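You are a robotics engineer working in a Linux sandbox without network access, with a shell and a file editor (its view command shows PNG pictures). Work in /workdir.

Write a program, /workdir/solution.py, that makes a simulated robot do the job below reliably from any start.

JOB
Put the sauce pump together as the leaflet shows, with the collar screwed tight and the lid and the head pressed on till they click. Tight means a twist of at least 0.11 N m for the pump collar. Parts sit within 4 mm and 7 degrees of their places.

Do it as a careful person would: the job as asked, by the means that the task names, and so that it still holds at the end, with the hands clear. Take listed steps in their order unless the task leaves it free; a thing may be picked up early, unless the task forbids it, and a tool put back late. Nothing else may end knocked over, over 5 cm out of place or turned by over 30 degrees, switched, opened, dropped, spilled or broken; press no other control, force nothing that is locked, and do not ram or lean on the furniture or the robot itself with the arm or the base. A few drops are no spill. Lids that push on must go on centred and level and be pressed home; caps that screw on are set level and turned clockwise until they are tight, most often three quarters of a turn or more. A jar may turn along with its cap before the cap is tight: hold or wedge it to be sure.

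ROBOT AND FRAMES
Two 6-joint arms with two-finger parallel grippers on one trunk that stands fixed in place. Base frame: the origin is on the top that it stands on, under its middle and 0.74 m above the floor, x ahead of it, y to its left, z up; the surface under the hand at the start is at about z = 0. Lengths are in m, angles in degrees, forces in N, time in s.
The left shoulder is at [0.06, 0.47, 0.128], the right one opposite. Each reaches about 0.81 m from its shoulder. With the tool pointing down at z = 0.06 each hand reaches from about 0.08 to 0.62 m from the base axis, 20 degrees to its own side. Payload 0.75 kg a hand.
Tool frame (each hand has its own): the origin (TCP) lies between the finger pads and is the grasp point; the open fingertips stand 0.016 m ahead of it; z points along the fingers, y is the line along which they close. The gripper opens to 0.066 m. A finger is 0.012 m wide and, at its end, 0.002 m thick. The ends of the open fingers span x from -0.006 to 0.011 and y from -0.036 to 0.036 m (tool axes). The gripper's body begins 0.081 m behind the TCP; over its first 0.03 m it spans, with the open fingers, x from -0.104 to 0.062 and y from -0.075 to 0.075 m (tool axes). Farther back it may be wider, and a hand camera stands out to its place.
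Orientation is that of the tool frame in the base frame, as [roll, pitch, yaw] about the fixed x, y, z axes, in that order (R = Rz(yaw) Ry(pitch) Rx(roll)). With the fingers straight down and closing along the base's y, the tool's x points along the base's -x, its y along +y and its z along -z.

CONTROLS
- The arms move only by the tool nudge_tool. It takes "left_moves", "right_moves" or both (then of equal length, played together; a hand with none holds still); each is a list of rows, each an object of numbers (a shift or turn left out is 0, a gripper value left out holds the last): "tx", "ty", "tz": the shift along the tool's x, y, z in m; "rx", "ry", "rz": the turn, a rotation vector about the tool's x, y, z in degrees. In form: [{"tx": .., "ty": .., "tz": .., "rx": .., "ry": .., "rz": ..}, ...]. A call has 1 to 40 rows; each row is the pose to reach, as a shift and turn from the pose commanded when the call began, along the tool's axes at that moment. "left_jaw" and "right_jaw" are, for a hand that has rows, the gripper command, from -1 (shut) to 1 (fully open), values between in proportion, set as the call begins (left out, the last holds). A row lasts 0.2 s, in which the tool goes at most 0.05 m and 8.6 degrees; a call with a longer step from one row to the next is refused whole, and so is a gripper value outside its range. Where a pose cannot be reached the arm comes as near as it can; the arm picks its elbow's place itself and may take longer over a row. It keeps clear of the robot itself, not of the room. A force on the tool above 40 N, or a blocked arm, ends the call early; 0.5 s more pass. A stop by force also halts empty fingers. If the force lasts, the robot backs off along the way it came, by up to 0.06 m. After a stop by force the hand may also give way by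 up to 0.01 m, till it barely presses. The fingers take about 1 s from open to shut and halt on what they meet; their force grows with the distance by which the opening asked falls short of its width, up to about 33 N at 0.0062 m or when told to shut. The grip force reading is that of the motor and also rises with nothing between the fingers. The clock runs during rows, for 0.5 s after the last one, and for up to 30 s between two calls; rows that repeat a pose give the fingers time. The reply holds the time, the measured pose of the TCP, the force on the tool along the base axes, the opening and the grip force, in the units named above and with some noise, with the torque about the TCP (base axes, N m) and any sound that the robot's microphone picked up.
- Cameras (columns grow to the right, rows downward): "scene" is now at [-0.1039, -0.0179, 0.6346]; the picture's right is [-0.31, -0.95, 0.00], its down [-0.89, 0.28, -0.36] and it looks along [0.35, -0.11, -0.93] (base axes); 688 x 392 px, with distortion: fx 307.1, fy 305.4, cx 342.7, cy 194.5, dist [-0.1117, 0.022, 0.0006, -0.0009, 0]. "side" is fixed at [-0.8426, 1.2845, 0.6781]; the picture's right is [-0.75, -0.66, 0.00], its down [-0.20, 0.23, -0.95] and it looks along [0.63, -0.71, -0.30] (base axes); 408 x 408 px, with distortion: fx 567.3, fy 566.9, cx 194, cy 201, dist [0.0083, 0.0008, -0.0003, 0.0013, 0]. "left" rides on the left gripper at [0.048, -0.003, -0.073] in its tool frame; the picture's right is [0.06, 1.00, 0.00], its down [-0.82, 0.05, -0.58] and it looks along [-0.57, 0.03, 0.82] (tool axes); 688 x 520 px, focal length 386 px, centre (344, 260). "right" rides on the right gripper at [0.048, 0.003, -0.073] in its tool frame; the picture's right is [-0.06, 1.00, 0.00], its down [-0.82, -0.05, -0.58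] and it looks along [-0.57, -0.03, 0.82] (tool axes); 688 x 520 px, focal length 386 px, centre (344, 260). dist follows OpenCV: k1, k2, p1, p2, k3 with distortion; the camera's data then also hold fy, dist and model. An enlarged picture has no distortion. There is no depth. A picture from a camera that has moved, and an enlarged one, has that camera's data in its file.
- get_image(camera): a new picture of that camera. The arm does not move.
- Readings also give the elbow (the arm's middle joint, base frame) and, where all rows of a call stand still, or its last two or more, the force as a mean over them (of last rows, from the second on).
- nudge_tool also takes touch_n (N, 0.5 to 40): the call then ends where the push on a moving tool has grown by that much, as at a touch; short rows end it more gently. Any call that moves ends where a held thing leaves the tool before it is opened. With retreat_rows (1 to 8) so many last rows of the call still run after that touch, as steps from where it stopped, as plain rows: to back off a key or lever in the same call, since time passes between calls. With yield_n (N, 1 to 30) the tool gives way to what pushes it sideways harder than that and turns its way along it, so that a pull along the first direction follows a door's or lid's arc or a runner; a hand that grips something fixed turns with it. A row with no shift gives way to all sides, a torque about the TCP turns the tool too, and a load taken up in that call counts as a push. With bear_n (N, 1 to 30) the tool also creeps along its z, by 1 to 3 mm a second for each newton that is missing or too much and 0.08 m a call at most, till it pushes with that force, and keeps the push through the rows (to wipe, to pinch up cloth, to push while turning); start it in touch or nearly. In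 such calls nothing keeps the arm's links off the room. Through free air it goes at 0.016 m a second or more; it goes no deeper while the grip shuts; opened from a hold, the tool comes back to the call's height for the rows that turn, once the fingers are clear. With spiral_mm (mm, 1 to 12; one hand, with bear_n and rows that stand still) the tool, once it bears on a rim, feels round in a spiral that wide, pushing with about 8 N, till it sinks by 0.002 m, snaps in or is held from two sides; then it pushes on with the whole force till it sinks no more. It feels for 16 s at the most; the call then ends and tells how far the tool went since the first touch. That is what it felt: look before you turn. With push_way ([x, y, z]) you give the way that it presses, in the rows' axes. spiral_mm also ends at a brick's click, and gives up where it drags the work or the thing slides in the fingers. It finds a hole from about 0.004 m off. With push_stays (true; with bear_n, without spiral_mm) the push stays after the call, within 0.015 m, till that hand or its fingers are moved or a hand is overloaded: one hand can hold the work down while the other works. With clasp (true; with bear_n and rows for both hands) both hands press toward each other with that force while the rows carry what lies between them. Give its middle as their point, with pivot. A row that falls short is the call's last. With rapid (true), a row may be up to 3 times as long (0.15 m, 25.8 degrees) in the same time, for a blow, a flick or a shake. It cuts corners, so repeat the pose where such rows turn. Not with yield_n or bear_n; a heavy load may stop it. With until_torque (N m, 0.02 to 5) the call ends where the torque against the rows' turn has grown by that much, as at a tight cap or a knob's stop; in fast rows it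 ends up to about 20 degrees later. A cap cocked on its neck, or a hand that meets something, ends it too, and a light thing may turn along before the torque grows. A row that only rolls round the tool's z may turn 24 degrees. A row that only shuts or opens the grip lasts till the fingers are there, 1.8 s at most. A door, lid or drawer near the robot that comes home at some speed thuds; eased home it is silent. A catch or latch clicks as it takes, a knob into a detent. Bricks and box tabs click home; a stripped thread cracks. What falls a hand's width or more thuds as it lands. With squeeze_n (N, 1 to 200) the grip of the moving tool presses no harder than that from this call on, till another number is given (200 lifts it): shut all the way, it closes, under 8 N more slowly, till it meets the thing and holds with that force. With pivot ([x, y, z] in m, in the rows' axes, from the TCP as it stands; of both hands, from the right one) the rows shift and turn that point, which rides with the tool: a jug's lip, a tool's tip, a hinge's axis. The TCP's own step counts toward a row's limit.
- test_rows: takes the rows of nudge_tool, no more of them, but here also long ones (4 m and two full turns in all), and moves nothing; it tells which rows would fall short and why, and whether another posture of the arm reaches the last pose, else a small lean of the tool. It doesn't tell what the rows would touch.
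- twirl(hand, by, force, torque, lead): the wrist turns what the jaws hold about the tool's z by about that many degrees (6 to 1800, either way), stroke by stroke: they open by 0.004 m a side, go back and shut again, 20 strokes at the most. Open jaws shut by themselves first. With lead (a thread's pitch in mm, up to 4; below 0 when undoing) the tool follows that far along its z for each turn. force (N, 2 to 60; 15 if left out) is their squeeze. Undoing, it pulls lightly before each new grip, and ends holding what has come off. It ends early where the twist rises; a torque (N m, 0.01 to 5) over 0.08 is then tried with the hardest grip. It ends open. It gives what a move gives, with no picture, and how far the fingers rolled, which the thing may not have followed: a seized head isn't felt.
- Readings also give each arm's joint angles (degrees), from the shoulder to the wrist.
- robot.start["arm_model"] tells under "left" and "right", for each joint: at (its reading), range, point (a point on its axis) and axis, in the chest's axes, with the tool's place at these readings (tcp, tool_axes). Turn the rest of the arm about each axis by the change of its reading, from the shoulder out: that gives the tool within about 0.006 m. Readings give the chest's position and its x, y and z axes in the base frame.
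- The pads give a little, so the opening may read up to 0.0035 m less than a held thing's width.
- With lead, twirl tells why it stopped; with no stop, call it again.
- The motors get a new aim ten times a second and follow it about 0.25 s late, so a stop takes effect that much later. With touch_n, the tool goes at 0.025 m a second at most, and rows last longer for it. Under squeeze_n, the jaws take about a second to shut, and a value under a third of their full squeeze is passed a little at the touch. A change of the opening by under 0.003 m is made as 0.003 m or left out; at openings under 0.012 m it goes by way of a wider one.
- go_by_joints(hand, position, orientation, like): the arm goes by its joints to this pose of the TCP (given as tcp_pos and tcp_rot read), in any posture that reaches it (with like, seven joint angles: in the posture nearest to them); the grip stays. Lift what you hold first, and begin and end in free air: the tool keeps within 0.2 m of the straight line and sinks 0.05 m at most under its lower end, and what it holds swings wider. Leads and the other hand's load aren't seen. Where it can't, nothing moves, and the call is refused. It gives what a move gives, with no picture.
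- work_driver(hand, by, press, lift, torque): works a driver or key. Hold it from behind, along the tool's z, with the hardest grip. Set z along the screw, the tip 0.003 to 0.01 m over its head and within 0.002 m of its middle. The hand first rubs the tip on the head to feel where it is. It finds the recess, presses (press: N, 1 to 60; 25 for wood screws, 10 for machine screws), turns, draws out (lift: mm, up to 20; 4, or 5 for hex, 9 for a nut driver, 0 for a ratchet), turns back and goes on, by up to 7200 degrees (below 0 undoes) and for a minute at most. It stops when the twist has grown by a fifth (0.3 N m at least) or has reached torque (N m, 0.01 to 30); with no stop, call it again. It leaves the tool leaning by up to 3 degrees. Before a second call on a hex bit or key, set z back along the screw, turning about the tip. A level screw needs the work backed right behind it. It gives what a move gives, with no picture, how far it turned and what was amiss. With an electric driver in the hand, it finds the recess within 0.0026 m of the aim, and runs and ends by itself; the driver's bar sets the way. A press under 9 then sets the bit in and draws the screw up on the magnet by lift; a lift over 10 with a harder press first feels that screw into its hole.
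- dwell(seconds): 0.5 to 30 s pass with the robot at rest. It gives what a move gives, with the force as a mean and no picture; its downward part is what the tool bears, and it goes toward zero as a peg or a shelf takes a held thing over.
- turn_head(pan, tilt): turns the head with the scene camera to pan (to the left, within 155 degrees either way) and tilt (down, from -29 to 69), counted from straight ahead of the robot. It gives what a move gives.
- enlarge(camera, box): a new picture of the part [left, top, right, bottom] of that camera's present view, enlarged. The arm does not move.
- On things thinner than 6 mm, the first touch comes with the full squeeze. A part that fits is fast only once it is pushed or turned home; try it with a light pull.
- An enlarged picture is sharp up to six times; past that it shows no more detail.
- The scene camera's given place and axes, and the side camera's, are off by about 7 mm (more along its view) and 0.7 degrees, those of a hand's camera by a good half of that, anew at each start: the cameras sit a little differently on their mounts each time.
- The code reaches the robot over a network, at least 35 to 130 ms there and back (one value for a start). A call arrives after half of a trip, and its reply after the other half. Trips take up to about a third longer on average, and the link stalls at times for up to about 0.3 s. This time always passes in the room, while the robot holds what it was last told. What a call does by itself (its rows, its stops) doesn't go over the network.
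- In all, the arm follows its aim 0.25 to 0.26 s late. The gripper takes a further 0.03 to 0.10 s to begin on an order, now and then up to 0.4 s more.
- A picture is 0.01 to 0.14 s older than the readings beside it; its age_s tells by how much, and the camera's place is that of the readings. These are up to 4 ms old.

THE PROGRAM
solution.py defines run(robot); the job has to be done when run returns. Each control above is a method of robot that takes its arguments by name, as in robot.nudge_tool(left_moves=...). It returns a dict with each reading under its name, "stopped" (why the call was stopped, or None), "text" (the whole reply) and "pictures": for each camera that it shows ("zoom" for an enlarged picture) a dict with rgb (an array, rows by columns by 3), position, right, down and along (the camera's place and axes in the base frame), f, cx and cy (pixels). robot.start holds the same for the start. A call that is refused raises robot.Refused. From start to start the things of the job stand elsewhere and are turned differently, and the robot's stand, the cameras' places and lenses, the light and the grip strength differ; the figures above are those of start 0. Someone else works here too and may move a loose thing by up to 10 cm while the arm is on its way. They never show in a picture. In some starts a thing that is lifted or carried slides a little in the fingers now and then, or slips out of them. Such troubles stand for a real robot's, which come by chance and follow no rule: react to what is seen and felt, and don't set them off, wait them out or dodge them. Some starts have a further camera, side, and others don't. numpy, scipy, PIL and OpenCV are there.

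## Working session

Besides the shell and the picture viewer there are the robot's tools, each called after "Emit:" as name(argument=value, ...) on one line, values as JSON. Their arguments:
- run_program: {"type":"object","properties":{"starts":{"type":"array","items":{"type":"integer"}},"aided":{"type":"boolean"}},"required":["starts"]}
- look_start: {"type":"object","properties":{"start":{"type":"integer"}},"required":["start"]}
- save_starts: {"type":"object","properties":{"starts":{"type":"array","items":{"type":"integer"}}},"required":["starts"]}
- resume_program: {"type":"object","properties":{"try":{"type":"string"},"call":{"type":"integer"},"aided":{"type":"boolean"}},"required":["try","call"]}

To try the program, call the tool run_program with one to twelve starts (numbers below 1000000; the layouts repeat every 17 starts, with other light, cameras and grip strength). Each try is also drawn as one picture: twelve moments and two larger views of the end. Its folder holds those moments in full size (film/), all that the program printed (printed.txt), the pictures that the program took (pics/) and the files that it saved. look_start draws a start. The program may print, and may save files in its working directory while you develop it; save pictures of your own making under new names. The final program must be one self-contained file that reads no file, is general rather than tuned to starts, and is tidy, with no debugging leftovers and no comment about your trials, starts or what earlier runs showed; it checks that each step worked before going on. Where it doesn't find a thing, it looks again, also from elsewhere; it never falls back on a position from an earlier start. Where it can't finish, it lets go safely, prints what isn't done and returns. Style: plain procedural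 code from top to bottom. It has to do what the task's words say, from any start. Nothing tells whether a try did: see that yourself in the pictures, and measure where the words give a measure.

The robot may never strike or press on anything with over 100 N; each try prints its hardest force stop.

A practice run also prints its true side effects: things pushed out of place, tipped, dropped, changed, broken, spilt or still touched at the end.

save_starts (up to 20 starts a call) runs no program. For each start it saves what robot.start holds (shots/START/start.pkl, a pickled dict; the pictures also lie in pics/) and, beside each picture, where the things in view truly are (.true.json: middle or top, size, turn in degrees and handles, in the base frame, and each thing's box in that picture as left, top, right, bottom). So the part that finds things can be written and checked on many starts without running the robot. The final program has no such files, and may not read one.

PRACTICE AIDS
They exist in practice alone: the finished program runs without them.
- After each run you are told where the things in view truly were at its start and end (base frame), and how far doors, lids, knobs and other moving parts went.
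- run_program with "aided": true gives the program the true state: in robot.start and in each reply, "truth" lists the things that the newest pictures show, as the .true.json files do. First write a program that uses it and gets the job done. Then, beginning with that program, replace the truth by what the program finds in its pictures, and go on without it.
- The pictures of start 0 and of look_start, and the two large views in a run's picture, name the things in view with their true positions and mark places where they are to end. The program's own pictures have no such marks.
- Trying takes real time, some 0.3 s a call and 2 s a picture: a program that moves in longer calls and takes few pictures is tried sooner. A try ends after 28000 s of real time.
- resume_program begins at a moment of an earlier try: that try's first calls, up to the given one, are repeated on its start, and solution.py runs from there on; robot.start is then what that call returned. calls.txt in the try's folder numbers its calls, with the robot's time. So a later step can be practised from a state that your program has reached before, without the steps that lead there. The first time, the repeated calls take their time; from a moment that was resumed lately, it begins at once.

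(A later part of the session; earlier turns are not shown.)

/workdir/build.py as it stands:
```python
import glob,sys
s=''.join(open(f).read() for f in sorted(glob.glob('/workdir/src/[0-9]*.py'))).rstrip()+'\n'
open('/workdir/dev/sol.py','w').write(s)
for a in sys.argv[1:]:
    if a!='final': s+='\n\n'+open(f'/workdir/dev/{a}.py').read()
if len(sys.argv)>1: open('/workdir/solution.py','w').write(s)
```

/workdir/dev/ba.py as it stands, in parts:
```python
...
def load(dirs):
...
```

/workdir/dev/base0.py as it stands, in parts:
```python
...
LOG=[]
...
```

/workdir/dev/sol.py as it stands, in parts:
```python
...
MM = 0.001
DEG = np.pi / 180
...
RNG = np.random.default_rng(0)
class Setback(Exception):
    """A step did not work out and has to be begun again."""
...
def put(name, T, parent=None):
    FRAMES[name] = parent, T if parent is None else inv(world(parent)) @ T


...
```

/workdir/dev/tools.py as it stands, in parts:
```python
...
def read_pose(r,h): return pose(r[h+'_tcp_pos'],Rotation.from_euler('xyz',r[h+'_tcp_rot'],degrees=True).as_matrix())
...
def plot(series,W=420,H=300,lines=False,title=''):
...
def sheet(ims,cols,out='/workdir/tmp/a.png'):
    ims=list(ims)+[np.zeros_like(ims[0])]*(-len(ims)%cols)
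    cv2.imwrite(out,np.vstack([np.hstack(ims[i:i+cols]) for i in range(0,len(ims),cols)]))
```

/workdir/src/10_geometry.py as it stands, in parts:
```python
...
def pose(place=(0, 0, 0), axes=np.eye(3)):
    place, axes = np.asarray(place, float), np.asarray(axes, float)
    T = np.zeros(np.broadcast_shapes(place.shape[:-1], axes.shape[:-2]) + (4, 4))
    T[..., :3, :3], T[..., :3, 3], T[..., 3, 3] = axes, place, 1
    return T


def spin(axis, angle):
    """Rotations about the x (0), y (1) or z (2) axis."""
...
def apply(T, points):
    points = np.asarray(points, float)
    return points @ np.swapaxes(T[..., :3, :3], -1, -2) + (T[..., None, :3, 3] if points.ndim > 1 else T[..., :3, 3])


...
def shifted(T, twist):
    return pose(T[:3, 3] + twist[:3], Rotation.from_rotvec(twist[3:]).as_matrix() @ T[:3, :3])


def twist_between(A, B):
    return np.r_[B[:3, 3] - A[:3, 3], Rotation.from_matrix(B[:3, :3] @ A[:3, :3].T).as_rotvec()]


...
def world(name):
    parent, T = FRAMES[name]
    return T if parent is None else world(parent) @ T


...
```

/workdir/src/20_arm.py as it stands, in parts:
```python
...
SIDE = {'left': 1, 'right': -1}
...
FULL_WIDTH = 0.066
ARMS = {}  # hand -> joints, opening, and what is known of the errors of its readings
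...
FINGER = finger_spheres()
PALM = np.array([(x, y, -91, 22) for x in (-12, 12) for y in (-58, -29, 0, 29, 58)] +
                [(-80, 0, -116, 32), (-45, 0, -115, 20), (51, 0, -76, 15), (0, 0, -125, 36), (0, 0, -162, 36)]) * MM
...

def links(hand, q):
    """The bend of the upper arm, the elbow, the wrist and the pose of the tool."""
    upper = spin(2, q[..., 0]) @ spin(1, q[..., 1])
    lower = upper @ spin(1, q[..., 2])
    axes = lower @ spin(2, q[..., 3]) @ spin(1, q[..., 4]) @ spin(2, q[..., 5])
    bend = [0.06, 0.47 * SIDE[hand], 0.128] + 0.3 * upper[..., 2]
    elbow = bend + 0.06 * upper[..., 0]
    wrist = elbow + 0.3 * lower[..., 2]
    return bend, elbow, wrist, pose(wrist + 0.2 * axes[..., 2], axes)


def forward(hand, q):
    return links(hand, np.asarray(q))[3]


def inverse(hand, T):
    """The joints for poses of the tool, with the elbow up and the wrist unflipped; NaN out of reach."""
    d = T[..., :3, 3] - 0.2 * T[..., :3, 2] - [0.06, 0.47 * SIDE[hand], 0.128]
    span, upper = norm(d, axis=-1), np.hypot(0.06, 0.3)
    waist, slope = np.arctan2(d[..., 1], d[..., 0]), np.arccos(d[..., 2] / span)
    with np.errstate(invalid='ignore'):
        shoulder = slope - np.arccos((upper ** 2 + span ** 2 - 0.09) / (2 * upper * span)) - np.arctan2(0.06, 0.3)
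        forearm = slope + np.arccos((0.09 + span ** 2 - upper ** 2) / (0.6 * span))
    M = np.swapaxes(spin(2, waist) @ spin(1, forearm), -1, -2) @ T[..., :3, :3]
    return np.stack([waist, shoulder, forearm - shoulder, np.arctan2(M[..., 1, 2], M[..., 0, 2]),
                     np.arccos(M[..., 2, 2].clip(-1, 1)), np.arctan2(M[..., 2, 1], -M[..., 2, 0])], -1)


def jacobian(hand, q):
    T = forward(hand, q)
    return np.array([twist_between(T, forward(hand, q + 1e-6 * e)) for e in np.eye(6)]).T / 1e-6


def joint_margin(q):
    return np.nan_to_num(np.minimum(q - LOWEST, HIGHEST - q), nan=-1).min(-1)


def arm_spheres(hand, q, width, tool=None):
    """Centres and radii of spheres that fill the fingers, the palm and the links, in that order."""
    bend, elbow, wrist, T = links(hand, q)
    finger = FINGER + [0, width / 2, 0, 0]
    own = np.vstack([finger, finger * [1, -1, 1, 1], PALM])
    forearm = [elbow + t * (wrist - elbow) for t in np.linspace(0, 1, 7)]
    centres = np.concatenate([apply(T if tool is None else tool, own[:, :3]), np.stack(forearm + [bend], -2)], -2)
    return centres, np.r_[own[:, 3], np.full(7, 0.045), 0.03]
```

View /workdir/tmp/a.png

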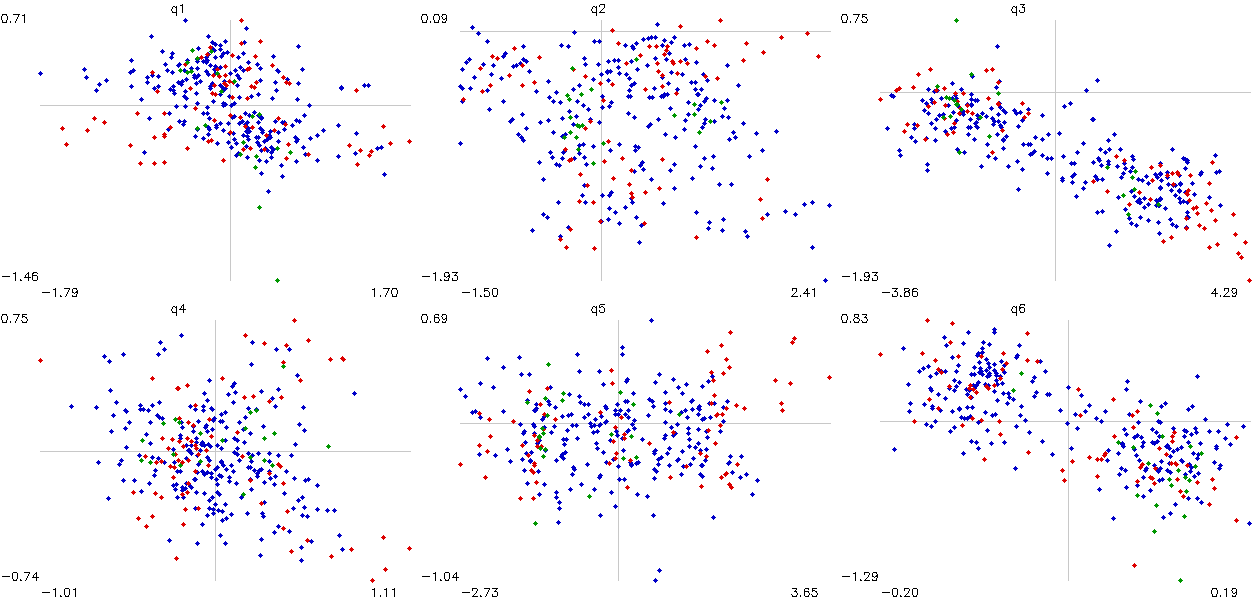

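```bash
cd /workdir && python3 - <<'EOF'
import re
s=open('src/20_arm.py').read()
s=s.replace("bend = [0.06, 0.47 * SIDE[hand], 0.128] + 0.3 * upper[..., 2]","bend = shoulder_of(hand) + 0.3 * upper[..., 2]")
s=s.replace("- [0.06, 0.47 * SIDE[hand], 0.128]\n","- shoulder_of(hand)\n")
s=s.replace('''def links(hand, q):''','''def shoulder_of(hand):
    return [0.06, 0.47 * SIDE[hand], 0.128] + ARMS[hand]['errors'][6:9]


def links(hand, q):''')
s=s.replace('''    forearm = [elbow + t * (wrist - elbow) for t in np.linspace(0, 1, 7)]
    centres = np.concatenate([apply(T if tool is None else tool, own[:, :3]), np.stack(forearm + [bend], -2)], -2)
    return centres, np.r_[own[:, 3], np.full(7, 0.045), 0.03]
''','''    forearm = [elbow + t * (wrist - elbow) for t in np.linspace(0, 1, 7)]
    upper = [bend + t * (shoulder_of(hand) - bend) for t in (0, 0.2, 0.4)]
    centres = np.concatenate([apply(T if tool is None else tool, own[:, :3]), np.stack(forearm + upper, -2)], -2)
    return centres, np.r_[own[:, 3], np.full(7, 0.045), np.full(3, 0.03)]
''')
s=s.replace('''def arm_spheres(hand, q, width, tool=None):
    """Centres and radii of spheres that fill the fingers, the palm and the links, in that order."""
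    bend, elbow, wrist, T = links(hand, q)
    finger = FINGER + [0, width / 2, 0, 0]
    own = np.vstack([finger, finger * [1, -1, 1, 1], PALM])
''','''def hand_spheres(width):
    finger = FINGER + [0, width / 2, 0, 0]
    return np.vstack([finger, finger * [1, -1, 1, 1], PALM])


def arm_spheres(hand, q, width, tool=None):
    """Centres and radii of spheres that fill the fingers, the palm and the links, in that order."""
    bend, elbow, wrist, T = links(hand, q)
    own = hand_spheres(width)
''')
open('src/20_arm.py','w').write(s)
EOF
cat > src/50_motion.py <<'EOF'
# ---------------------------------------------------------------- moving the arms

SAG = np.array([0, -0.65, -0.6, 0, -0.05, 0]) * DEG  # the lead of the command that bears the arm's weight
PLAY = np.array([0.3, 0.35, 0.45, 0.22, 0.18, 0.35]) * DEG  # the further lead that overcomes a joint's friction
STIFFNESS = np.array([60.0, 265, 227, 15, 37, 10])  # N m per radian

# The errors of an arm's readings: lasting ones of the joints, the shoulder's place, and ones that change with posture.
LASTING = np.r_[np.array([0.8, 1, 1, 2, 3, 3.5]) * DEG, np.full(3, 8 * MM)]
PASSING = np.array([0.25, 0.25, 0.3, 0.6, 0.6, 0.6]) * DEG


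def read_tool(reply, hand):
    return pose(reply[hand + '_tcp_pos'], Rotation.from_euler('xyz', reply[hand + '_tcp_rot'], degrees=True).as_matrix())


def update_arm(hand):
    arm = ARMS[hand]
    arm['q'] = arm['read'] + arm['errors'][:6] + arm['errors'][9:]
    put(hand, forward(hand, arm['q']))


def note(reply):
    """Takes over the readings of both arms."""
    for hand, arm in ARMS.items():
        read = inverse(hand, pose(arm['errors'][6:9]) @ read_tool(reply, hand))
        kept = np.r_[np.ones(9), np.full(6, np.exp(-norm(read - arm.get('read', read)) / 0.8))]
        arm['doubt'] = arm['doubt'] * np.outer(kept, kept) + np.diag(np.r_[LASTING, PASSING] ** 2 * (1 - kept ** 2))
        arm.update(read=read, errors=arm['errors'] * kept, width=reply[hand + '_width'])
        update_arm(hand)
    return reply


def error_effect(hand):
    J = jacobian(hand, ARMS[hand]['q'])
    return np.c_[J, np.eye(6, 3), J]


def hand_doubt(hand):
    """How far the hand may be from where it is believed to be, as (mm, degrees)."""
    H = error_effect(hand)
    spread = np.sqrt(np.diag(H @ ARMS[hand]['doubt'] @ H.T))
    return np.hypot(spread[:3] / MM, 0.8), np.hypot(spread[3:] / DEG, 0.25)


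def learn(hand):
    """Accounts for the pose in which a hand was seen by the errors of its readings."""
    arm, H = ARMS[hand], error_effect(hand)
    doubt = arm['doubt'] + np.diag(np.r_[0 * LASTING, 0.5 * PASSING] ** 2)
    gain = doubt @ H.T @ inv(H @ doubt @ H.T + 1e-10 * np.eye(6))
    arm['errors'] = arm['errors'] + gain @ twist_between(forward(hand, arm['q']), world(hand))
    arm['doubt'] = doubt - gain @ H @ doubt
    update_arm(hand)


def along_path(hand, path, pace):
    """Joints along a path, one set for each row, easing in and out."""
    path = np.array(path)
    q = np.vstack([np.linspace(a, b, 20, endpoint=False) for a, b in zip(path, path[1:])] + [path[-1]])
    T = forward(hand, q)
    turn = Rotation.from_matrix(np.swapaxes(T[:-1, :3, :3], 1, 2) @ T[1:, :3, :3]).magnitude()
    rows = np.max([norm(np.diff(T[:, :3, 3], axis=0), axis=1) / pace, turn / (170 * DEG * pace),
                   np.abs(np.diff(q, axis=0)).max(1) / (230 * DEG * pace)], 0)
    done = np.r_[0, np.cumsum(rows + 1e-9)]
    count = int(done[-1]) + 4
    speed = np.minimum(np.minimum(np.arange(1, count + 1), np.arange(count, 0, -1)), 3)
    return np.array([np.interp(np.r_[0, np.cumsum(speed)] / speed.sum() * done[-1], done, column) for column in q.T]).T


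def send(robot, hand, commands, **options):
    """Plays commanded joints as rows. The first set is the command as it stands."""
    arm = ARMS[hand]
    poses = forward(hand, commands - arm['q'] + arm['read'])
    for first in range(0, len(poses) - 1, 40):
        steps = inv(poses[first]) @ poses[first + 1:first + 41]
        rows = np.c_[steps[:, :3, 3], Rotation.from_matrix(steps[:, :3, :3]).as_rotvec(degrees=True)]
        rows = [dict(zip(('tx', 'ty', 'tz', 'rx', 'ry', 'rz'), row)) for row in rows.tolist()]
        reply = note(robot.nudge_tool(**{hand + '_moves': rows}, **options))
        arm['lead'] = 0 * SAG if reply['stopped'] else commands[first + len(rows)] - arm['q']
        if reply['stopped']:
            raise Setback(f"the {hand} arm was stopped: {reply['stopped']}")
    return reply


def drive(robot, hand, path, pace=0.033, push=0.0, free=True):
    """Moves along a path of joints, leading each joint by its friction and by a downward push in newtons.

    A move through free air ends with a known lead, which keeps the reckoning of the command from drifting.
    """
    arm = ARMS[hand]
    q = along_path(hand, [arm['q'], *path], pace)
    way = np.sign(np.diff(q, axis=0)) * (np.ptp(q, axis=0) > 0.025 * DEG)
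    lead = np.where(way == 0, np.clip(arm['lead'], SAG - PLAY, SAG + PLAY), SAG + PLAY * way)
    lead = lead - push * jacobian(hand, q[-1])[2] / STIFFNESS
    excess = arm['lead'] - np.clip(arm['lead'], SAG - PLAY, SAG + PLAY) + push * jacobian(hand, q[0])[2] / STIFFNESS
    commands = np.vstack([q[0] + arm['lead'], q[1:] + lead + np.linspace(1, 0, len(q))[1:, None] * excess])
    reply = send(robot, hand, commands)
    if free:
        moved = np.abs(arm['q'] - q[0]) > 0.1 * DEG
        arm['lead'] = np.where(moved, lead[-1], np.clip(arm['lead'], SAG - PLAY, SAG + PLAY))
    return reply


def straight(hand, tool):
    """Joints along the straight line from where the hand is to a pose."""
    twist = twist_between(world(hand), tool)
    shares = np.linspace(0, 1, 2 + int(norm(twist[:3]) / 0.01))[1:]
    q = inverse(hand, np.array([shifted(world(hand), share * twist) for share in shares]))
    if not np.all(joint_margin(q) > -6 * DEG) or np.abs(np.diff(np.vstack([ARMS[hand]['q'], q]), axis=0)).max() > 0.6:
        raise Setback(f'the {hand} arm cannot reach its aim')
    return q


def settle(robot, hand, tool, point=(0, 0, 0), within=0.4 * MM):
    """Moves straight through free air to a pose, and trims till a point that rides with the tool is in place."""
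    for _ in range(6):
        drive(robot, hand, straight(hand, tool), 0.012)
        turn = norm(twist_between(world(hand), tool)[3:])
        if norm(apply(world(hand), point) - apply(tool, point)) < within and turn < 15 * within:
            break


def set_jaws(robot, hand, width, **options):
    command = ARMS[hand]['q'] + ARMS[hand]['lead']
    return send(robot, hand, np.array([command] * 2), **{hand + '_jaw': float(min(2 * width / FULL_WIDTH - 1, 1))}, **options)


EOF
cat > dev/x1.py <<'EOF'
import pickle
def run(robot):
    for hand in SIDE:
        ARMS[hand]=dict(errors=np.zeros(15),doubt=np.diag(np.r_[LASTING,PASSING]**2),lead=SAG.copy())
    note(robot.start); LOG=[]
    tr={t['name']:np.array(t['centre']) for t in robot.start['truth']}
    real=robot.nudge_tool
    def spy(**k):
        h='left' if 'left_moves' in k else 'right'; q0=ARMS[h]['q'].copy(); l0=ARMS[h]['lead'].copy(); r=real(**k)
        LOG.append(dict(h=h,q0=q0,lead=l0,k=k,r=r,goal=GOAL[0],tag=TAG[0])); return r
    robot.nudge_tool=spy; GOAL=[None]; TAG=['']
    for h in SIDE:
        base=pose((0.2,0.2*SIDE[h],0.24),spin(2,-60*DEG*SIDE[h])@spin(1,150*DEG))
        GOAL[0]=base; TAG[0]='far'; drive(robot,h,[inverse(h,base)])
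        for k in range(8):
            T=shifted(base,np.r_[RNG.normal(size=3)*0.002,RNG.normal(size=3)*0.5*DEG]); GOAL[0]=T; TAG[0]='s%d'%k
            settle(robot,h,T,(0,0,0.05),0.2*MM)
        T=world(h)
        for k in range(4):
            T=pose((0,0,-0.008))@T; GOAL[0]=T; TAG[0]='d'; drive(robot,h,straight(h,T),0.004)
    pickle.dump(LOG,open('log.pkl','wb'))
EOF
python3 build.py x1 && python3 -c "import sys; sys.path.insert(0,'/workdir'); import solution"
```

```text
(no output)
```

Emit:
run_program(starts=[1,5], aided=true)

```text
start 1: the program ran to its end; ended at 152 s after 106 calls; force stops 0; side effects: none; picture: runs/010_start1/film.png
truly, at the start (base frame, m): sauce pot middle [0.205, -0.033, 0.059], turned 126.0 degrees; pump barrel middle [0.33, -0.182, 0.073], turned 55.0 degrees; valve ball middle [0.238, -0.274, 0.015], turned 43.0 degrees; pump spring middle [0.273, -0.284, 0.046], turned -174.0 degrees; pump plunger middle [0.196, -0.282, 0.058], turned -81.0 degrees; pot lid middle [0.316, 0.193, 0.028], turned 73.0 degrees; pump collar middle [0.133, 0.21, 0.026], turned 162.0 degrees; pump head middle [0.147, 0.126, 0.024], turned -111.0 degrees; sauce pump leaflet middle [0.504, 0.02, 0.133], turned -91.0 degrees; sauce pump cap board middle [0.255, 0.17, 0.009], turned -90.0 degrees; sauce pump works board middle [0.239, -0.235, 0.017], turned -81.0 degrees
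truly, at the end (base frame, m): sauce pot middle [0.205, -0.033, 0.059], turned 126.0 degrees; pump barrel middle [0.33, -0.182, 0.073], turned 55.0 degrees; valve ball middle [0.238, -0.274, 0.015], turned 43.0 degrees; pump spring middle [0.273, -0.284, 0.046], turned -174.0 degrees; pump plunger middle [0.196, -0.282, 0.058], turned -81.0 degrees; pot lid middle [0.316, 0.193, 0.028], turned 73.0 degrees; pump collar middle [0.133, 0.21, 0.026], turned 162.0 degrees; pump head middle [0.147, 0.126, 0.024], turned -111.0 degrees; sauce pump cap board middle [0.255, 0.17, 0.009], turned -90.0 degrees; sauce pump works board middle [0.239, -0.235, 0.017], turned -81.0 degrees; sauce pump leaflet middle [0.504, 0.02, 0.133], turned -91.0 degrees

start 5: the program ran to its end; ended at 149 s after 102 calls; force stops 0; side effects: none; picture: runs/010_start5/film.png
truly, at the start (base frame, m): sauce pot middle [0.236, -0.03, 0.059], turned 33.0 degrees; pump barrel middle [0.374, -0.257, 0.073], turned -113.0 degrees; valve ball middle [0.23, -0.23, 0.015], turned -23.0 degrees; pump spring middle [0.2, -0.177, 0.046], turned 49.0 degrees; pump plunger middle [0.24, -0.27, 0.058], turned -90.0 degrees; pot lid middle [0.378, 0.196, 0.028], turned -175.0 degrees; pump collar middle [0.206, 0.21, 0.026], turned -117.0 degrees; pump head middle [0.235, 0.128, 0.024], turned -90.0 degrees; sauce pump cap board middle [0.305, 0.17, 0.009], turned -90.0 degrees; sauce pump works board middle [0.29, -0.23, 0.017], turned -90.0 degrees; sauce pump leaflet middle [0.547, -0.163, 0.133], turned -83.0 degrees
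truly, at the end (base frame, m): sauce pot middle [0.236, -0.03, 0.059], turned 33.0 degrees; pump barrel middle [0.374, -0.257, 0.073], turned -113.0 degrees; valve ball middle [0.23, -0.23, 0.015], turned -23.0 degrees; pump spring middle [0.2, -0.177, 0.046], turned 49.0 degrees; pump plunger middle [0.24, -0.27, 0.058], turned -90.0 degrees; pot lid middle [0.378, 0.196, 0.028], turned -175.0 degrees; pump collar middle [0.206, 0.21, 0.026], turned -117.0 degrees; pump head middle [0.235, 0.128, 0.024], turned -90.0 degrees; sauce pump works board middle [0.29, -0.23, 0.017], turned -90.0 degrees; sauce pump cap board middle [0.305, 0.17, 0.009], turned -90.0 degrees; sauce pump leaflet middle [0.547, -0.163, 0.133], turned -83.0 degrees
```

```bash
cd /workdir && cat >> dev/tools.py <<'EOF'
def arms0():
    for hand in SIDE: ARMS[hand]=dict(errors=np.zeros(15),doubt=np.diag(np.r_[LASTING,PASSING]**2),lead=SAG.copy())
EOF
cat > dev/t7.py <<'EOF'
from tools import *
import pickle
arms0(); R=[]
for d in sys.argv[1:]:
    L=pickle.load(open(d+'/log.pkl','rb'))
    for i,e in enumerate(L):
        h=e['h']; T=read_pose(e['r'],h); q=inverse(h,T); g=inverse(h,e['goal'])
        want=np.degrees(g-e['q0']); got=np.degrees(q-e['q0']); sl=np.degrees(e['lead']-SAG)
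        R.append((e['tag'],want,got,sl))
        if d==sys.argv[1] and (i<26 or e['tag']=='d'): print(h[0],e['tag'],'want',want,'err',got-want,'tip',(apply(T,(0,0,0.05))-apply(e['goal'],(0,0,0.05)))*1000)
W,G,SL=(np.array([r[k] for r in R if r[0][0]=='s']) for k in (1,2,3))
rev=W*SL<0
sheet([plot([(W[m[:,j],j].clip(-1,1),(G-W)[m[:,j],j]) for m in (~rev,rev)],title='q%d'%(j+1)) for j in range(6)],3)
EOF
python3 dev/t7.py runs/010_start1 runs/010_start5
```

```text
l far want [ -0.52 -65.73  84.77   2.24 -50.3   58.33] err [-0.72 -0.85  0.14  0.35  0.03 -0.08] tip [-3.22  0.2   3.81]
l s0 want [ 0.44  0.88 -0.37  0.18  0.13 -0.45] err [ 0.55  0.17 -0.1  -0.11  0.52 -0.05] tip [ 1.9   2.55 -1.34]
l s0 want [-0.55 -0.17  0.1   0.11 -0.52  0.05] err [ 0.13  0.1  -0.08 -0.01 -0.24  0.05] tip [ 1.16 -0.86  0.51]
l s0 want [-0.13 -0.1   0.08  0.01  0.24 -0.05] err [-0.12 -0.13  0.12 -0.1  -0.21 -0.11] tip [-0.9  -0.65  0.31]
l s0 want [ 0.12  0.13 -0.12  0.1   0.21  0.11] err [ 0.12  0.11  0.05 -0.13  0.32  0.2 ] tip [-0.35  1.28 -1.69]
l s0 want [-0.12 -0.11 -0.05  0.13 -0.32 -0.2 ] err [ 0.08 -0.07 -0.17 -0.02 -0.28  0.12] tip [ 1.03 -1.28  2.24]
l s0 want [-0.08  0.07  0.17  0.02  0.28 -0.12] err [-0.07  0.19  0.02  0.06  0.09  0.01] tip [-0.23  0.07 -1.41]
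l s1 want [ 1.24 -0.73  1.07 -1.09 -1.32  1.5 ] err [-0.11 -0.1  -0.31 -0.07  0.21 -0.09] tip [-0.62 -0.67  2.4 ]
l s1 want [ 0.11  0.1   0.31  0.07 -0.21  0.09] err [ 0.08  0.26  0.22  0.15 -0.17  0.1 ] tip [ 0.91  0.38 -2.73]
l s1 want [-0.08 -0.26 -0.22 -0.15  0.17 -0.1 ] err [-0.16 -0.29 -0.08 -0.5   0.14 -0.25] tip [-2.72 -0.75  1.9 ]
l s1 want [ 0.16  0.29  0.08  0.5  -0.14  0.25] err [ 0.45 -0.04  0.23  0.3  -0.28  0.52] tip [ 3.29  1.65 -0.85]
l s1 want [-0.45  0.04 -0.23 -0.3   0.28 -0.52] err [-0.54  0.1   0.08  0.33  0.24 -0.78] tip [-2.14  0.08 -1.67]
l s1 want [ 0.54 -0.1  -0.08 -0.33 -0.24  0.78] err [ 0.36 -0.06 -0.11 -0.22 -0.14  0.39] tip [ 1.49 -0.19  1.44]
l s2 want [-2.49 -0.01  0.28  1.47  0.38 -2.67] err [-0.34 -0.19  0.08  0.42  0.09 -0.76] tip [-0.69  0.59  0.31]
l s2 want [ 0.34  0.19 -0.08 -0.42 -0.09  0.76] err [ 0.08  0.16 -0.07 -0.48 -0.18  0.67] tip [-0.71 -1.55 -0.09]
l s2 want [-0.08 -0.16  0.07  0.48  0.18 -0.67] err [-0.16  0.04  0.    0.39  0.24 -0.25] tip [ 0.17  1.03 -0.72]
l s2 want [ 0.16 -0.04 -0.   -0.39 -0.24  0.25] err [ 0.31 -0.    0.06 -0.25 -0.12  0.24] tip [ 0.82  0.18 -0.19]
l s2 want [-0.31  0.   -0.06  0.25  0.12 -0.24] err [-0.   -0.09 -0.13  0.14  0.28 -0.23] tip [0.23 0.83 0.87]
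l s2 want [ 0.    0.09  0.13 -0.14 -0.28  0.23] err [ 0.04  0.22 -0.15 -0.4  -0.06  0.51] tip [-0.71 -1.47 -0.13]
l s3 want [ 1.07  0.34 -0.95  0.42  1.47  0.46] err [ 0.2  -0.31  0.51  0.04 -0.33  0.24] tip [ 0.61  1.58 -1.29]
l s3 want [-0.2   0.31 -0.51 -0.04  0.33 -0.24] err [-0.52  0.23 -0.35  0.25  0.12 -0.73] tip [-1.24 -2.02  1.07]
l s3 want [ 0.52 -0.23  0.35 -0.25 -0.12  0.73] err [ 0.53  0.21 -0.4  -0.45  0.03  0.54] tip [ 1.92 -0.83  1.61]
l s3 want [-0.53 -0.21  0.4   0.45 -0.03 -0.54] err [-0.15 -0.24  0.27  0.41 -0.13 -0.33] tip [ 0.23  1.05 -0.29]
l s3 want [ 0.15  0.24 -0.27 -0.41  0.13  0.33] err [ 0.05 -0.18  0.25 -0.08  0.1   0.09] tip [-0.71  1.42 -1.02]
l s3 want [-0.05  0.18 -0.25  0.08 -0.1  -0.09] err [-0.39  0.13 -0.24  0.42  0.12 -0.53] tip [-0.29 -0.93  0.87]
l s4 want [ 0.95 -0.28  0.89 -1.34 -1.63  1.19] err [ 0.09 -0.15 -0.06 -0.37  0.    0.47] tip [-0.75 -0.43  1.27]
l d want [ 0.    0.04  1.5   0.03 -1.54 -0.05] err [ 0.28 -0.06  0.21 -0.16 -0.26  0.15] tip [ 0.94  0.43 -0.66]
l d want [-0.28  0.15  1.26  0.18 -1.3  -0.2 ] err [-0.03  0.16 -0.53 -0.22  0.26  0.11] tip [-0.21 -1.65  2.45]
l d want [ 0.03 -0.03  1.98  0.25 -1.83 -0.16] err [-0.11 -0.43  0.5   0.64 -0.22 -0.55] tip [ 0.72  2.17 -0.62]
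l d want [ 0.11  0.61  0.92 -0.61 -1.37  0.5 ] err [ 0.06  0.12  0.03 -0.91 -0.2   0.94] tip [-2.23 -1.9  -0.59]
r d want [ 0.    0.06  1.49 -0.04 -1.55  0.07] err [-0.37 -0.08 -0.07 -0.09 -0.05 -0.01] tip [ 2.36 -0.78  1.09]
r d want [ 0.37  0.18  1.53  0.05 -1.51  0.09] err [ 0.2   0.11 -0.03  0.49 -0.01 -0.1 ] tip [-2.52  1.55 -0.44]
r d want [-0.2   0.04  1.47 -0.54 -1.57  0.18] err [-0.46  0.02 -0.42  0.2   0.69 -0.35] tip [ 1.46 -1.64  1.47]
r d want [ 0.46  0.17  1.82 -0.25 -2.28  0.44] err [ 0.42 -0.1   0.21 -0.21 -0.09  0.24] tip [-1.84  0.22 -0.7 ]
```

View /workdir/tmp/a.png

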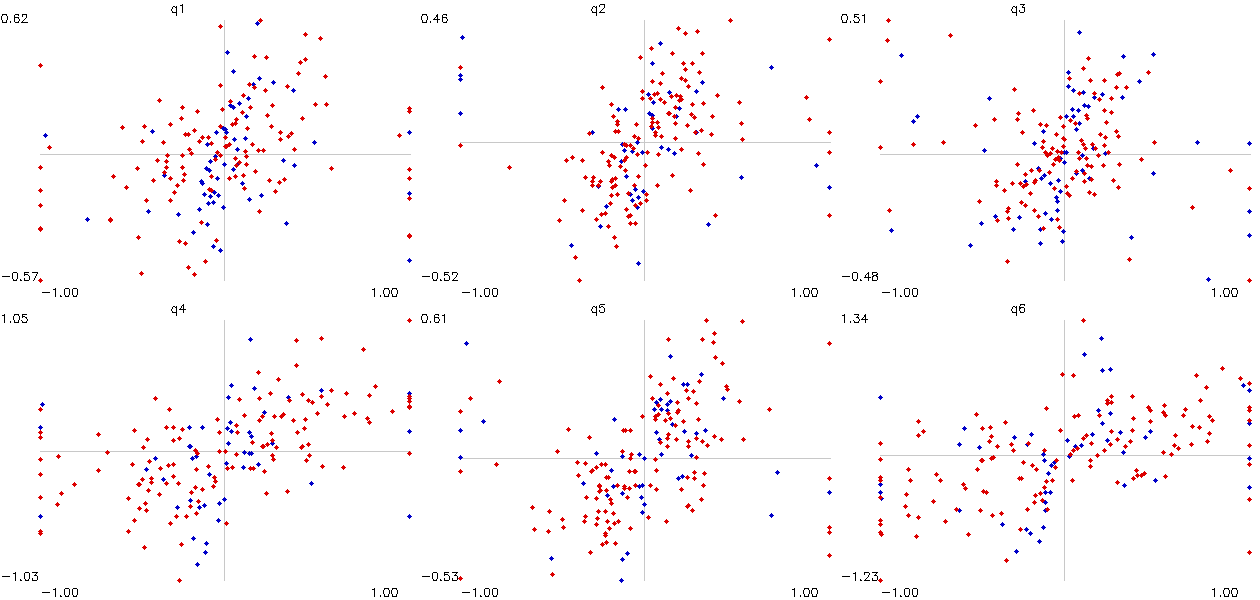

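```bash
cd /workdir && cat > dev/t8.py <<'EOF'
from tools import *
import pickle
arms0()
L=pickle.load(open('runs/010_start1/log.pkl','rb'))
print(L[3]['r']['text'])
print({k:v for k,v in L[3]['r'].items() if k not in('text','truth')})
# the idle right arm while the left moves
A=np.array([np.r_[np.array(e['r']['right_tcp_pos'])*1000,np.array(e['r']['right_tcp_rot'])%360,e['r']['right_joint angles'],np.degrees(inverse('right',read_pose(e['r'],'right')))] for e in L if e['h']=='left'])
A[:,4]=(A[:,4]+180)%360
print(A.std(0)); print(A[::8])
EOF
python3 dev/t8.py
```

```text
clock: 7.8
left_tcp_pos: [0.1994, 0.1993, 0.2415]
left_tcp_rot: [179.9, 30.3, 120.1]
left_ft_force: [4.8, -4.1, 3.0]
left_moment: [-0.06, -0.08, -0.08]
left_width: 0.0661
left_finger_force: 0.0
left_joint angles: [64.3, -29.5, 0.0, 120.4, -2.8, 59.0, 5.2]
left_elbow: [0.018, 0.557, 0.4178]
right_tcp_pos: [0.3032, -0.2885, 0.325]
right_tcp_rot: [-179.3, -0.9, -179.9]
right_ft_force: [2.4, 0.9, 1.0]
right_moment: [-0.04, 0.05, 0.01]
right_width: 0.0661
right_finger_force: 0.0
right_joint angles: [36.7, -7.2, 0.0, 79.4, 0.0, 108.9, 36.6]
right_elbow: [0.0768, -0.4568, 0.4331]
left joints allow a turn about the tool's z of: [180.0, -170.0]
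chest position: [0.0, 0.0001, 0.1281]
chest axes: [[1.0, 0.0, 0.0], [0.0, 1.0, 0.0], [0.0, 0.0, 1.0]]
head pan, tilt: [11.8, 58.8]
{'stopped': None, 'clock': 7.8, 'left_tcp_pos': [0.1994, 0.1993, 0.2415], 'left_tcp_rot': [179.9, 30.3, 120.1], 'left_ft_force': [4.8, -4.1, 3.0], 'left_moment': [-0.06, -0.08, -0.08], 'left_width': 0.0661, 'left_finger_force': 0.0, 'left_joint angles': [64.3, -29.5, 0.0, 120.4, -2.8, 59.0, 5.2], 'left_elbow': [0.018, 0.557, 0.4178], 'right_tcp_pos': [0.3032, -0.2885, 0.325], 'right_tcp_rot': [-179.3, -0.9, -179.9], 'right_ft_force': [2.4, 0.9, 1.0], 'right_moment': [-0.04, 0.05, 0.01], 'right_width': 0.0661, 'right_finger_force': 0.0, 'right_joint angles': [36.7, -7.2, 0.0, 79.4, 0.0, 108.9, 36.6], 'right_elbow': [0.0768, -0.4568, 0.4331], "left joints allow a turn about the tool's z of": [180.0, -170.0], 'chest position': [0.0, 0.0001, 0.1281], 'chest axes': [[1.0, 0.0, 0.0], [0.0, 1.0, 0.0], [0.0, 0.0, 1.0]], 'head pan, tilt': [11.8, 58.8], 'pictures': {}}
[0.15 0.02 0.06 0.   0.04 0.   0.03 0.05 0.   0.06 0.   0.   0.05 0.03 0.04 0.05 0.03 0.04 0.02]
[[ 303.3  -288.4   325.1   180.7   179.2   180.1    36.7    -7.1     0.     79.3     0.    108.9    36.6    36.79   -7.24   79.4    -0.09  108.9    36.66]
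 [ 303.1  -288.5   324.9   180.7   179.1   180.1    36.8    -7.2     0.     79.4     0.    108.9    36.6    36.76   -7.24   79.44   -0.03  108.94   36.65]
 [ 303.   -288.5   324.9   180.7   179.1   180.1    36.8    -7.2     0.     79.4     0.    108.9    36.6    36.77   -7.26   79.46   -0.03  108.94   36.66]
 [ 302.9  -288.5   324.9   180.7   179.2   180.1    36.8    -7.2     0.     79.5     0.    108.9    36.7    36.82   -7.32   79.53   -0.09  108.85   36.69]
 [ 302.8  -288.5   324.9   180.7   179.2   180.1    36.8    -7.2     0.     79.5     0.    108.9    36.7    36.83   -7.34   79.55   -0.09  108.85   36.7 ]
 [ 302.8  -288.5   325.    180.7   179.2   180.1    36.8    -7.3     0.     79.5     0.    108.9    36.7    36.83   -7.33   79.52   -0.09  108.87   36.7 ]
 [ 302.8  -288.5   325.    180.7   179.2   180.1    36.8    -7.3     0.     79.5     0.    108.9    36.7    36.83   -7.33   79.52   -0.09  108.87   36.7 ]]
```

```bash
cd /workdir && cat > dev/x2.py <<'EOF'
import pickle
def run(robot):
    for hand in SIDE:
        ARMS[hand]=dict(errors=np.zeros(15),doubt=np.diag(np.r_[LASTING,PASSING]**2),lead=SAG.copy())
    note(robot.start); LOG=[]
    pot=[t['centre'] for t in robot.start['truth'] if t['name']=='sauce pot'][0]
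    mode={205:0,236:1}.get(int(round(pot[0]*1000)),2)
    h='right'
    base=pose((0.22,-0.08,0.25),spin(2,65*DEG)@spin(1,150*DEG))
    drive(robot,h,[inverse(h,base)])
    st=robot.go_by_joints(hand=h,position=base[:3,3].tolist(),orientation=Rotation.from_matrix(base[:3,:3]).as_euler('xyz',degrees=True).tolist(),like=robot.dwell(seconds=0.5)[h+'_joint angles'])
    note(st); c0=inverse(h,base); C=[c0.copy()]
    def go(tag,cs):
        cs=c0+np.array(cs)*DEG*np.ones(6)
        r=send(robot,h,np.vstack([C[0],cs])); C[0]=cs[-1]
        LOG.append((tag,r['clock'],cs[-1]-c0,ARMS[h]['q']-c0,r[h+'_ft_force']))
    if mode==0:
        for v in np.r_[np.arange(0,1.25,0.1),np.arange(1.1,-1.25,-0.1),np.arange(-1.1,0.65,0.1)]: go('stair',[[v]])
        for k in range(8): go('still',[[v]])
        for k in range(3):
            r=note(robot.dwell(seconds=10)); LOG.append(('still',r['clock'],C[0]-c0,ARMS[h]['q']-c0,r[h+'_ft_force']))
    elif mode==1:
        for j in (0,2,4):
            for v in np.r_[np.arange(0,1.05,0.15),np.arange(0.9,-1.05,-0.15),np.arange(-0.9,0.05,0.3)]: go('one%d'%j,[v*np.eye(6)[j]])
    else:
        for kind in range(4):
            for k in range(14):
                t=RNG.normal(size=6)*0.4
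                if kind==0: cs=[t+a*(-1)**i for i,a in enumerate(np.linspace(0.9,0,19))]
                if kind==1: cs=[t+a*(-1)**i for i,a in enumerate(np.linspace(0.7,0,12)) for _ in range(2)]
                if kind==2: cs=[t+a for a in np.r_[0.5,1.2,1.2,np.linspace(1.2,0,10)]]
                if kind==3: cs=[t+a for a in np.r_[0.5,1.2,1.2,np.linspace(1.2,0,25)]]
                go('dither%d'%kind,cs)
    pickle.dump(LOG,open('log.pkl','wb'))
EOF
python3 build.py x2
```

```text
(no output)
```

Emit:
run_program(starts=[1,5,13], aided=true)

```text
start 1: the program ran to its end; ended at 85 s after 69 calls; force stops 0; side effects: none; picture: runs/011_start1/film.png
truly, at the start (base frame, m): sauce pot middle [0.205, -0.033, 0.059], turned 126.0 degrees; pump barrel middle [0.33, -0.182, 0.073], turned 55.0 degrees; valve ball middle [0.238, -0.274, 0.015], turned 43.0 degrees; pump spring middle [0.273, -0.284, 0.046], turned -174.0 degrees; pump plunger middle [0.196, -0.282, 0.058], turned -81.0 degrees; pot lid middle [0.316, 0.193, 0.028], turned 73.0 degrees; pump collar middle [0.133, 0.21, 0.026], turned 162.0 degrees; pump head middle [0.147, 0.126, 0.024], turned -111.0 degrees; sauce pump leaflet middle [0.504, 0.02, 0.133], turned -91.0 degrees; sauce pump cap board middle [0.255, 0.17, 0.009], turned -90.0 degrees; sauce pump works board middle [0.239, -0.235, 0.017], turned -81.0 degrees
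truly, at the end (base frame, m): sauce pot middle [0.205, -0.033, 0.059], turned 126.0 degrees; pump barrel middle [0.33, -0.182, 0.073], turned 55.0 degrees; valve ball middle [0.238, -0.274, 0.015], turned 43.0 degrees; pump spring middle [0.273, -0.284, 0.046], turned -174.0 degrees; pump plunger middle [0.196, -0.282, 0.058], turned -81.0 degrees; pot lid middle [0.316, 0.193, 0.028], turned 73.0 degrees; pump collar middle [0.133, 0.21, 0.026], turned 162.0 degrees; pump head middle [0.147, 0.126, 0.024], turned -111.0 degrees; sauce pump leaflet middle [0.504, 0.02, 0.133], turned -91.0 degrees; sauce pump cap board middle [0.255, 0.17, 0.009], turned -90.0 degrees; sauce pump works board middle [0.239, -0.235, 0.017], turned -81.0 degrees

start 5: the program ran to its end; ended at 67 s after 81 calls; force stops 0; side effects: none; picture: runs/011_start5/film.png
truly, at the start (base frame, m): sauce pot middle [0.236, -0.03, 0.059], turned 33.0 degrees; pump barrel middle [0.374, -0.257, 0.073], turned -113.0 degrees; valve ball middle [0.23, -0.23, 0.015], turned -23.0 degrees; pump spring middle [0.2, -0.177, 0.046], turned 49.0 degrees; pump plunger middle [0.24, -0.27, 0.058], turned -90.0 degrees; pot lid middle [0.378, 0.196, 0.028], turned -175.0 degrees; pump collar middle [0.206, 0.21, 0.026], turned -117.0 degrees; pump head middle [0.235, 0.128, 0.024], turned -90.0 degrees; sauce pump cap board middle [0.305, 0.17, 0.009], turned -90.0 degrees; sauce pump works board middle [0.29, -0.23, 0.017], turned -90.0 degrees; sauce pump leaflet middle [0.547, -0.163, 0.133], turned -83.0 degrees
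truly, at the end (base frame, m): sauce pot middle [0.236, -0.03, 0.059], turned 33.0 degrees; pump barrel middle [0.374, -0.257, 0.073], turned -113.0 degrees; valve ball middle [0.23, -0.23, 0.015], turned -23.0 degrees; pump spring middle [0.2, -0.177, 0.046], turned 49.0 degrees; pump plunger middle [0.24, -0.27, 0.058], turned -90.0 degrees; pot lid middle [0.378, 0.196, 0.028], turned -175.0 degrees; pump collar middle [0.206, 0.21, 0.026], turned -117.0 degrees; pump head middle [0.235, 0.128, 0.024], turned -90.0 degrees; sauce pump cap board middle [0.305, 0.17, 0.009], turned -90.0 degrees; sauce pump works board middle [0.29, -0.23, 0.017], turned -90.0 degrees; sauce pump leaflet middle [0.547, -0.163, 0.133], turned -83.0 degrees

start 13: the program ran to its end; ended at 274 s after 59 calls; force stops 0; side effects: none; picture: runs/011_start13/film.png
truly, at the start (base frame, m): sauce pot middle [0.145, -0.013, 0.059], turned -94.0 degrees; pump barrel middle [0.219, -0.164, 0.073], turned 90.0 degrees; valve ball middle [0.267, -0.311, 0.015], turned -23.0 degrees; pump spring middle [0.143, -0.141, 0.038], turned 170.0 degrees; pump plunger middle [0.138, -0.284, 0.058], turned -88.0 degrees; pot lid middle [0.272, 0.213, 0.028], turned 84.0 degrees; pump collar middle [0.096, 0.228, 0.026], turned 115.0 degrees; pump head middle [0.133, 0.115, 0.024], turned -18.0 degrees; sauce pump works board middle [0.187, -0.242, 0.017], turned -88.0 degrees; label feeder middle [0.176, 0.64, 0.038], turned -90.0 degrees; sauce pump leaflet middle [0.453, -0.007, 0.133], turned -90.0 degrees; sauce pump cap board middle [0.205, 0.17, 0.009], turned -90.0 degrees
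truly, at the end (base frame, m): sauce pot middle [0.145, -0.013, 0.059], turned -94.0 degrees; pump barrel middle [0.219, -0.164, 0.073], turned 90.0 degrees; valve ball middle [0.267, -0.311, 0.015], turned -23.0 degrees; pump spring middle [0.143, -0.141, 0.038], turned 170.0 degrees; pump plunger middle [0.138, -0.284, 0.058], turned -88.0 degrees; pot lid middle [0.272, 0.213, 0.028], turned 84.0 degrees; pump collar middle [0.096, 0.228, 0.026], turned 115.0 degrees; pump head middle [0.133, 0.115, 0.024], turned -18.0 degrees; sauce pump works board middle [0.187, -0.242, 0.017], turned -88.0 degrees; sauce pump leaflet middle [0.453, -0.007, 0.133], turned -90.0 degrees; sauce pump cap board middle [0.205, 0.17, 0.009], turned -90.0 degrees; label feeder middle [0.176, 0.64, 0.038], turned -90.0 degrees
```

```bash
cd /workdir && cat > dev/t8.py <<'EOF'
from tools import *
import pickle
ld=lambda s:pickle.load(open(f'runs/011_start{s}/log.pkl','rb'))
A,B,C=ld(1),ld(5),ld(13); ims=[]
def cq(L,tag): return [np.degrees([e[k] for e in L if e[0]==tag]) for k in (2,3)]
c,q=cq(A,'stair')
for j in range(6):
    S=[(c[:,j],q[:,j])]
    if j%2==0: c1,q1=cq(B,'one%d'%j); S.append((c1[:,j],q1[:,j])); print(j,'others move',np.ptp(q1,axis=0))
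    ims.append(plot(S,lines=True,title='q%d'%(j+1)))
sheet(ims,3)
print(cq(A,'still')[1][[0,3,7,8,9,10]],q[-1])
for k in range(4):
    c,q=cq(C,'dither%d'%k); e=c-q; arms0(); J=jacobian('right',inverse('right',pose((0.22,-0.08,0.25),spin(2,65*DEG)@spin(1,150*DEG))))
    print(k,'mean',e.mean(0),'std',e.std(0),'tip',(np.radians(e)@J[:3].T*1000).std(0))
EOF
python3 dev/t8.py
```

```text
0 others move [1.41 0.31 0.21 0.45 0.52 0.58]
2 others move [0.16 0.11 1.49 0.37 0.84 0.47]
4 others move [0.11 0.1  0.26 0.47 2.3  0.22]
[[0.41 0.7  1.17 0.65 0.39 0.44]
 [0.37 0.76 1.17 0.68 0.43 0.38]
 [0.38 0.74 1.27 0.67 0.35 0.4 ]
 [0.4  0.83 1.31 0.68 0.41 0.42]
 [0.41 0.82 1.41 0.73 0.42 0.31]
 [0.42 0.87 1.42 0.74 0.46 0.33]] [0.41 0.64 1.18 0.47 0.35 0.61]
0 mean [-0.02 -0.72 -0.58  0.05 -0.19 -0.07] std [0.15 0.19 0.17 0.17 0.18 0.22] tip [1.17 0.84 1.53]
1 mean [-0.04 -0.73 -0.5   0.05 -0.18 -0.05] std [0.14 0.12 0.17 0.13 0.21 0.28] tip [0.99 0.5  0.97]
2 mean [-0.4  -1.3  -0.9  -0.08 -0.23 -0.17] std [0.12 0.1  0.12 0.17 0.15 0.2 ] tip [0.76 0.49 0.38]
3 mean [-0.35 -1.24 -0.9  -0.07 -0.18 -0.07] std [0.12 0.14 0.14 0.16 0.15 0.19] tip [0.53 0.61 1.19]
```

View /workdir/tmp/a.png

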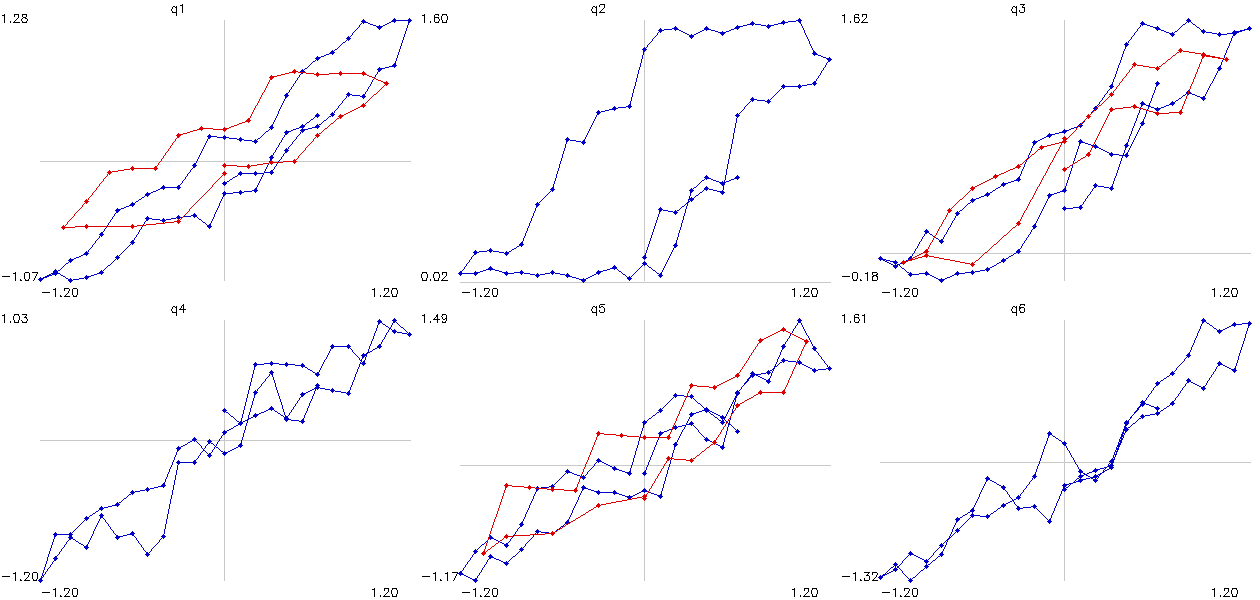

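```bash
cd /workdir && cat > dev/x2.py <<'EOF'
import pickle
def run(robot):
    for hand in SIDE:
        ARMS[hand]=dict(errors=np.zeros(15),doubt=np.diag(np.r_[LASTING,PASSING]**2),lead=SAG.copy())
    note(robot.start); LOG=[]
    pot=[t['centre'] for t in robot.start['truth'] if t['name']=='sauce pot'][0]
    mode={205:0,236:1}.get(int(round(pot[0]*1000)),2)
    h='right'
    base=pose((0.22,-0.08,0.25),spin(2,65*DEG)@spin(1,150*DEG))
    drive(robot,h,[inverse(h,base)])
    st=robot.go_by_joints(hand=h,position=base[:3,3].tolist(),orientation=Rotation.from_matrix(base[:3,:3]).as_euler('xyz',degrees=True).tolist(),like=robot.dwell(seconds=0.5)[h+'_joint angles'])
    note(st); c0=inverse(h,base); C=[c0.copy()]
    def go(tag,cs):
        cs=c0+np.array(cs)*DEG*np.ones(6)
        r=send(robot,h,np.vstack([C[0],cs])); C[0]=cs[-1]
        p=robot.get_image(camera=h)['pictures'][h]; p={k:v for k,v in p.items() if k!='rgb'}
        LOG.append((tag,r['clock'],cs[-1]-c0,ARMS[h]['q']-c0,r,p))
    if mode==0:
        for v in np.r_[np.arange(0,1.25,0.1),np.arange(1.1,-1.25,-0.1)]: go('stair',[[v]])
    else:
        for v in np.r_[np.arange(0,1.55,0.1),np.arange(1.4,-0.6,-0.1)]: go('one',[v*np.eye(6)[5]]*4)
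    pickle.dump(LOG,open('log.pkl','wb'))
EOF
python3 build.py x2
```

```text
(no output)
```

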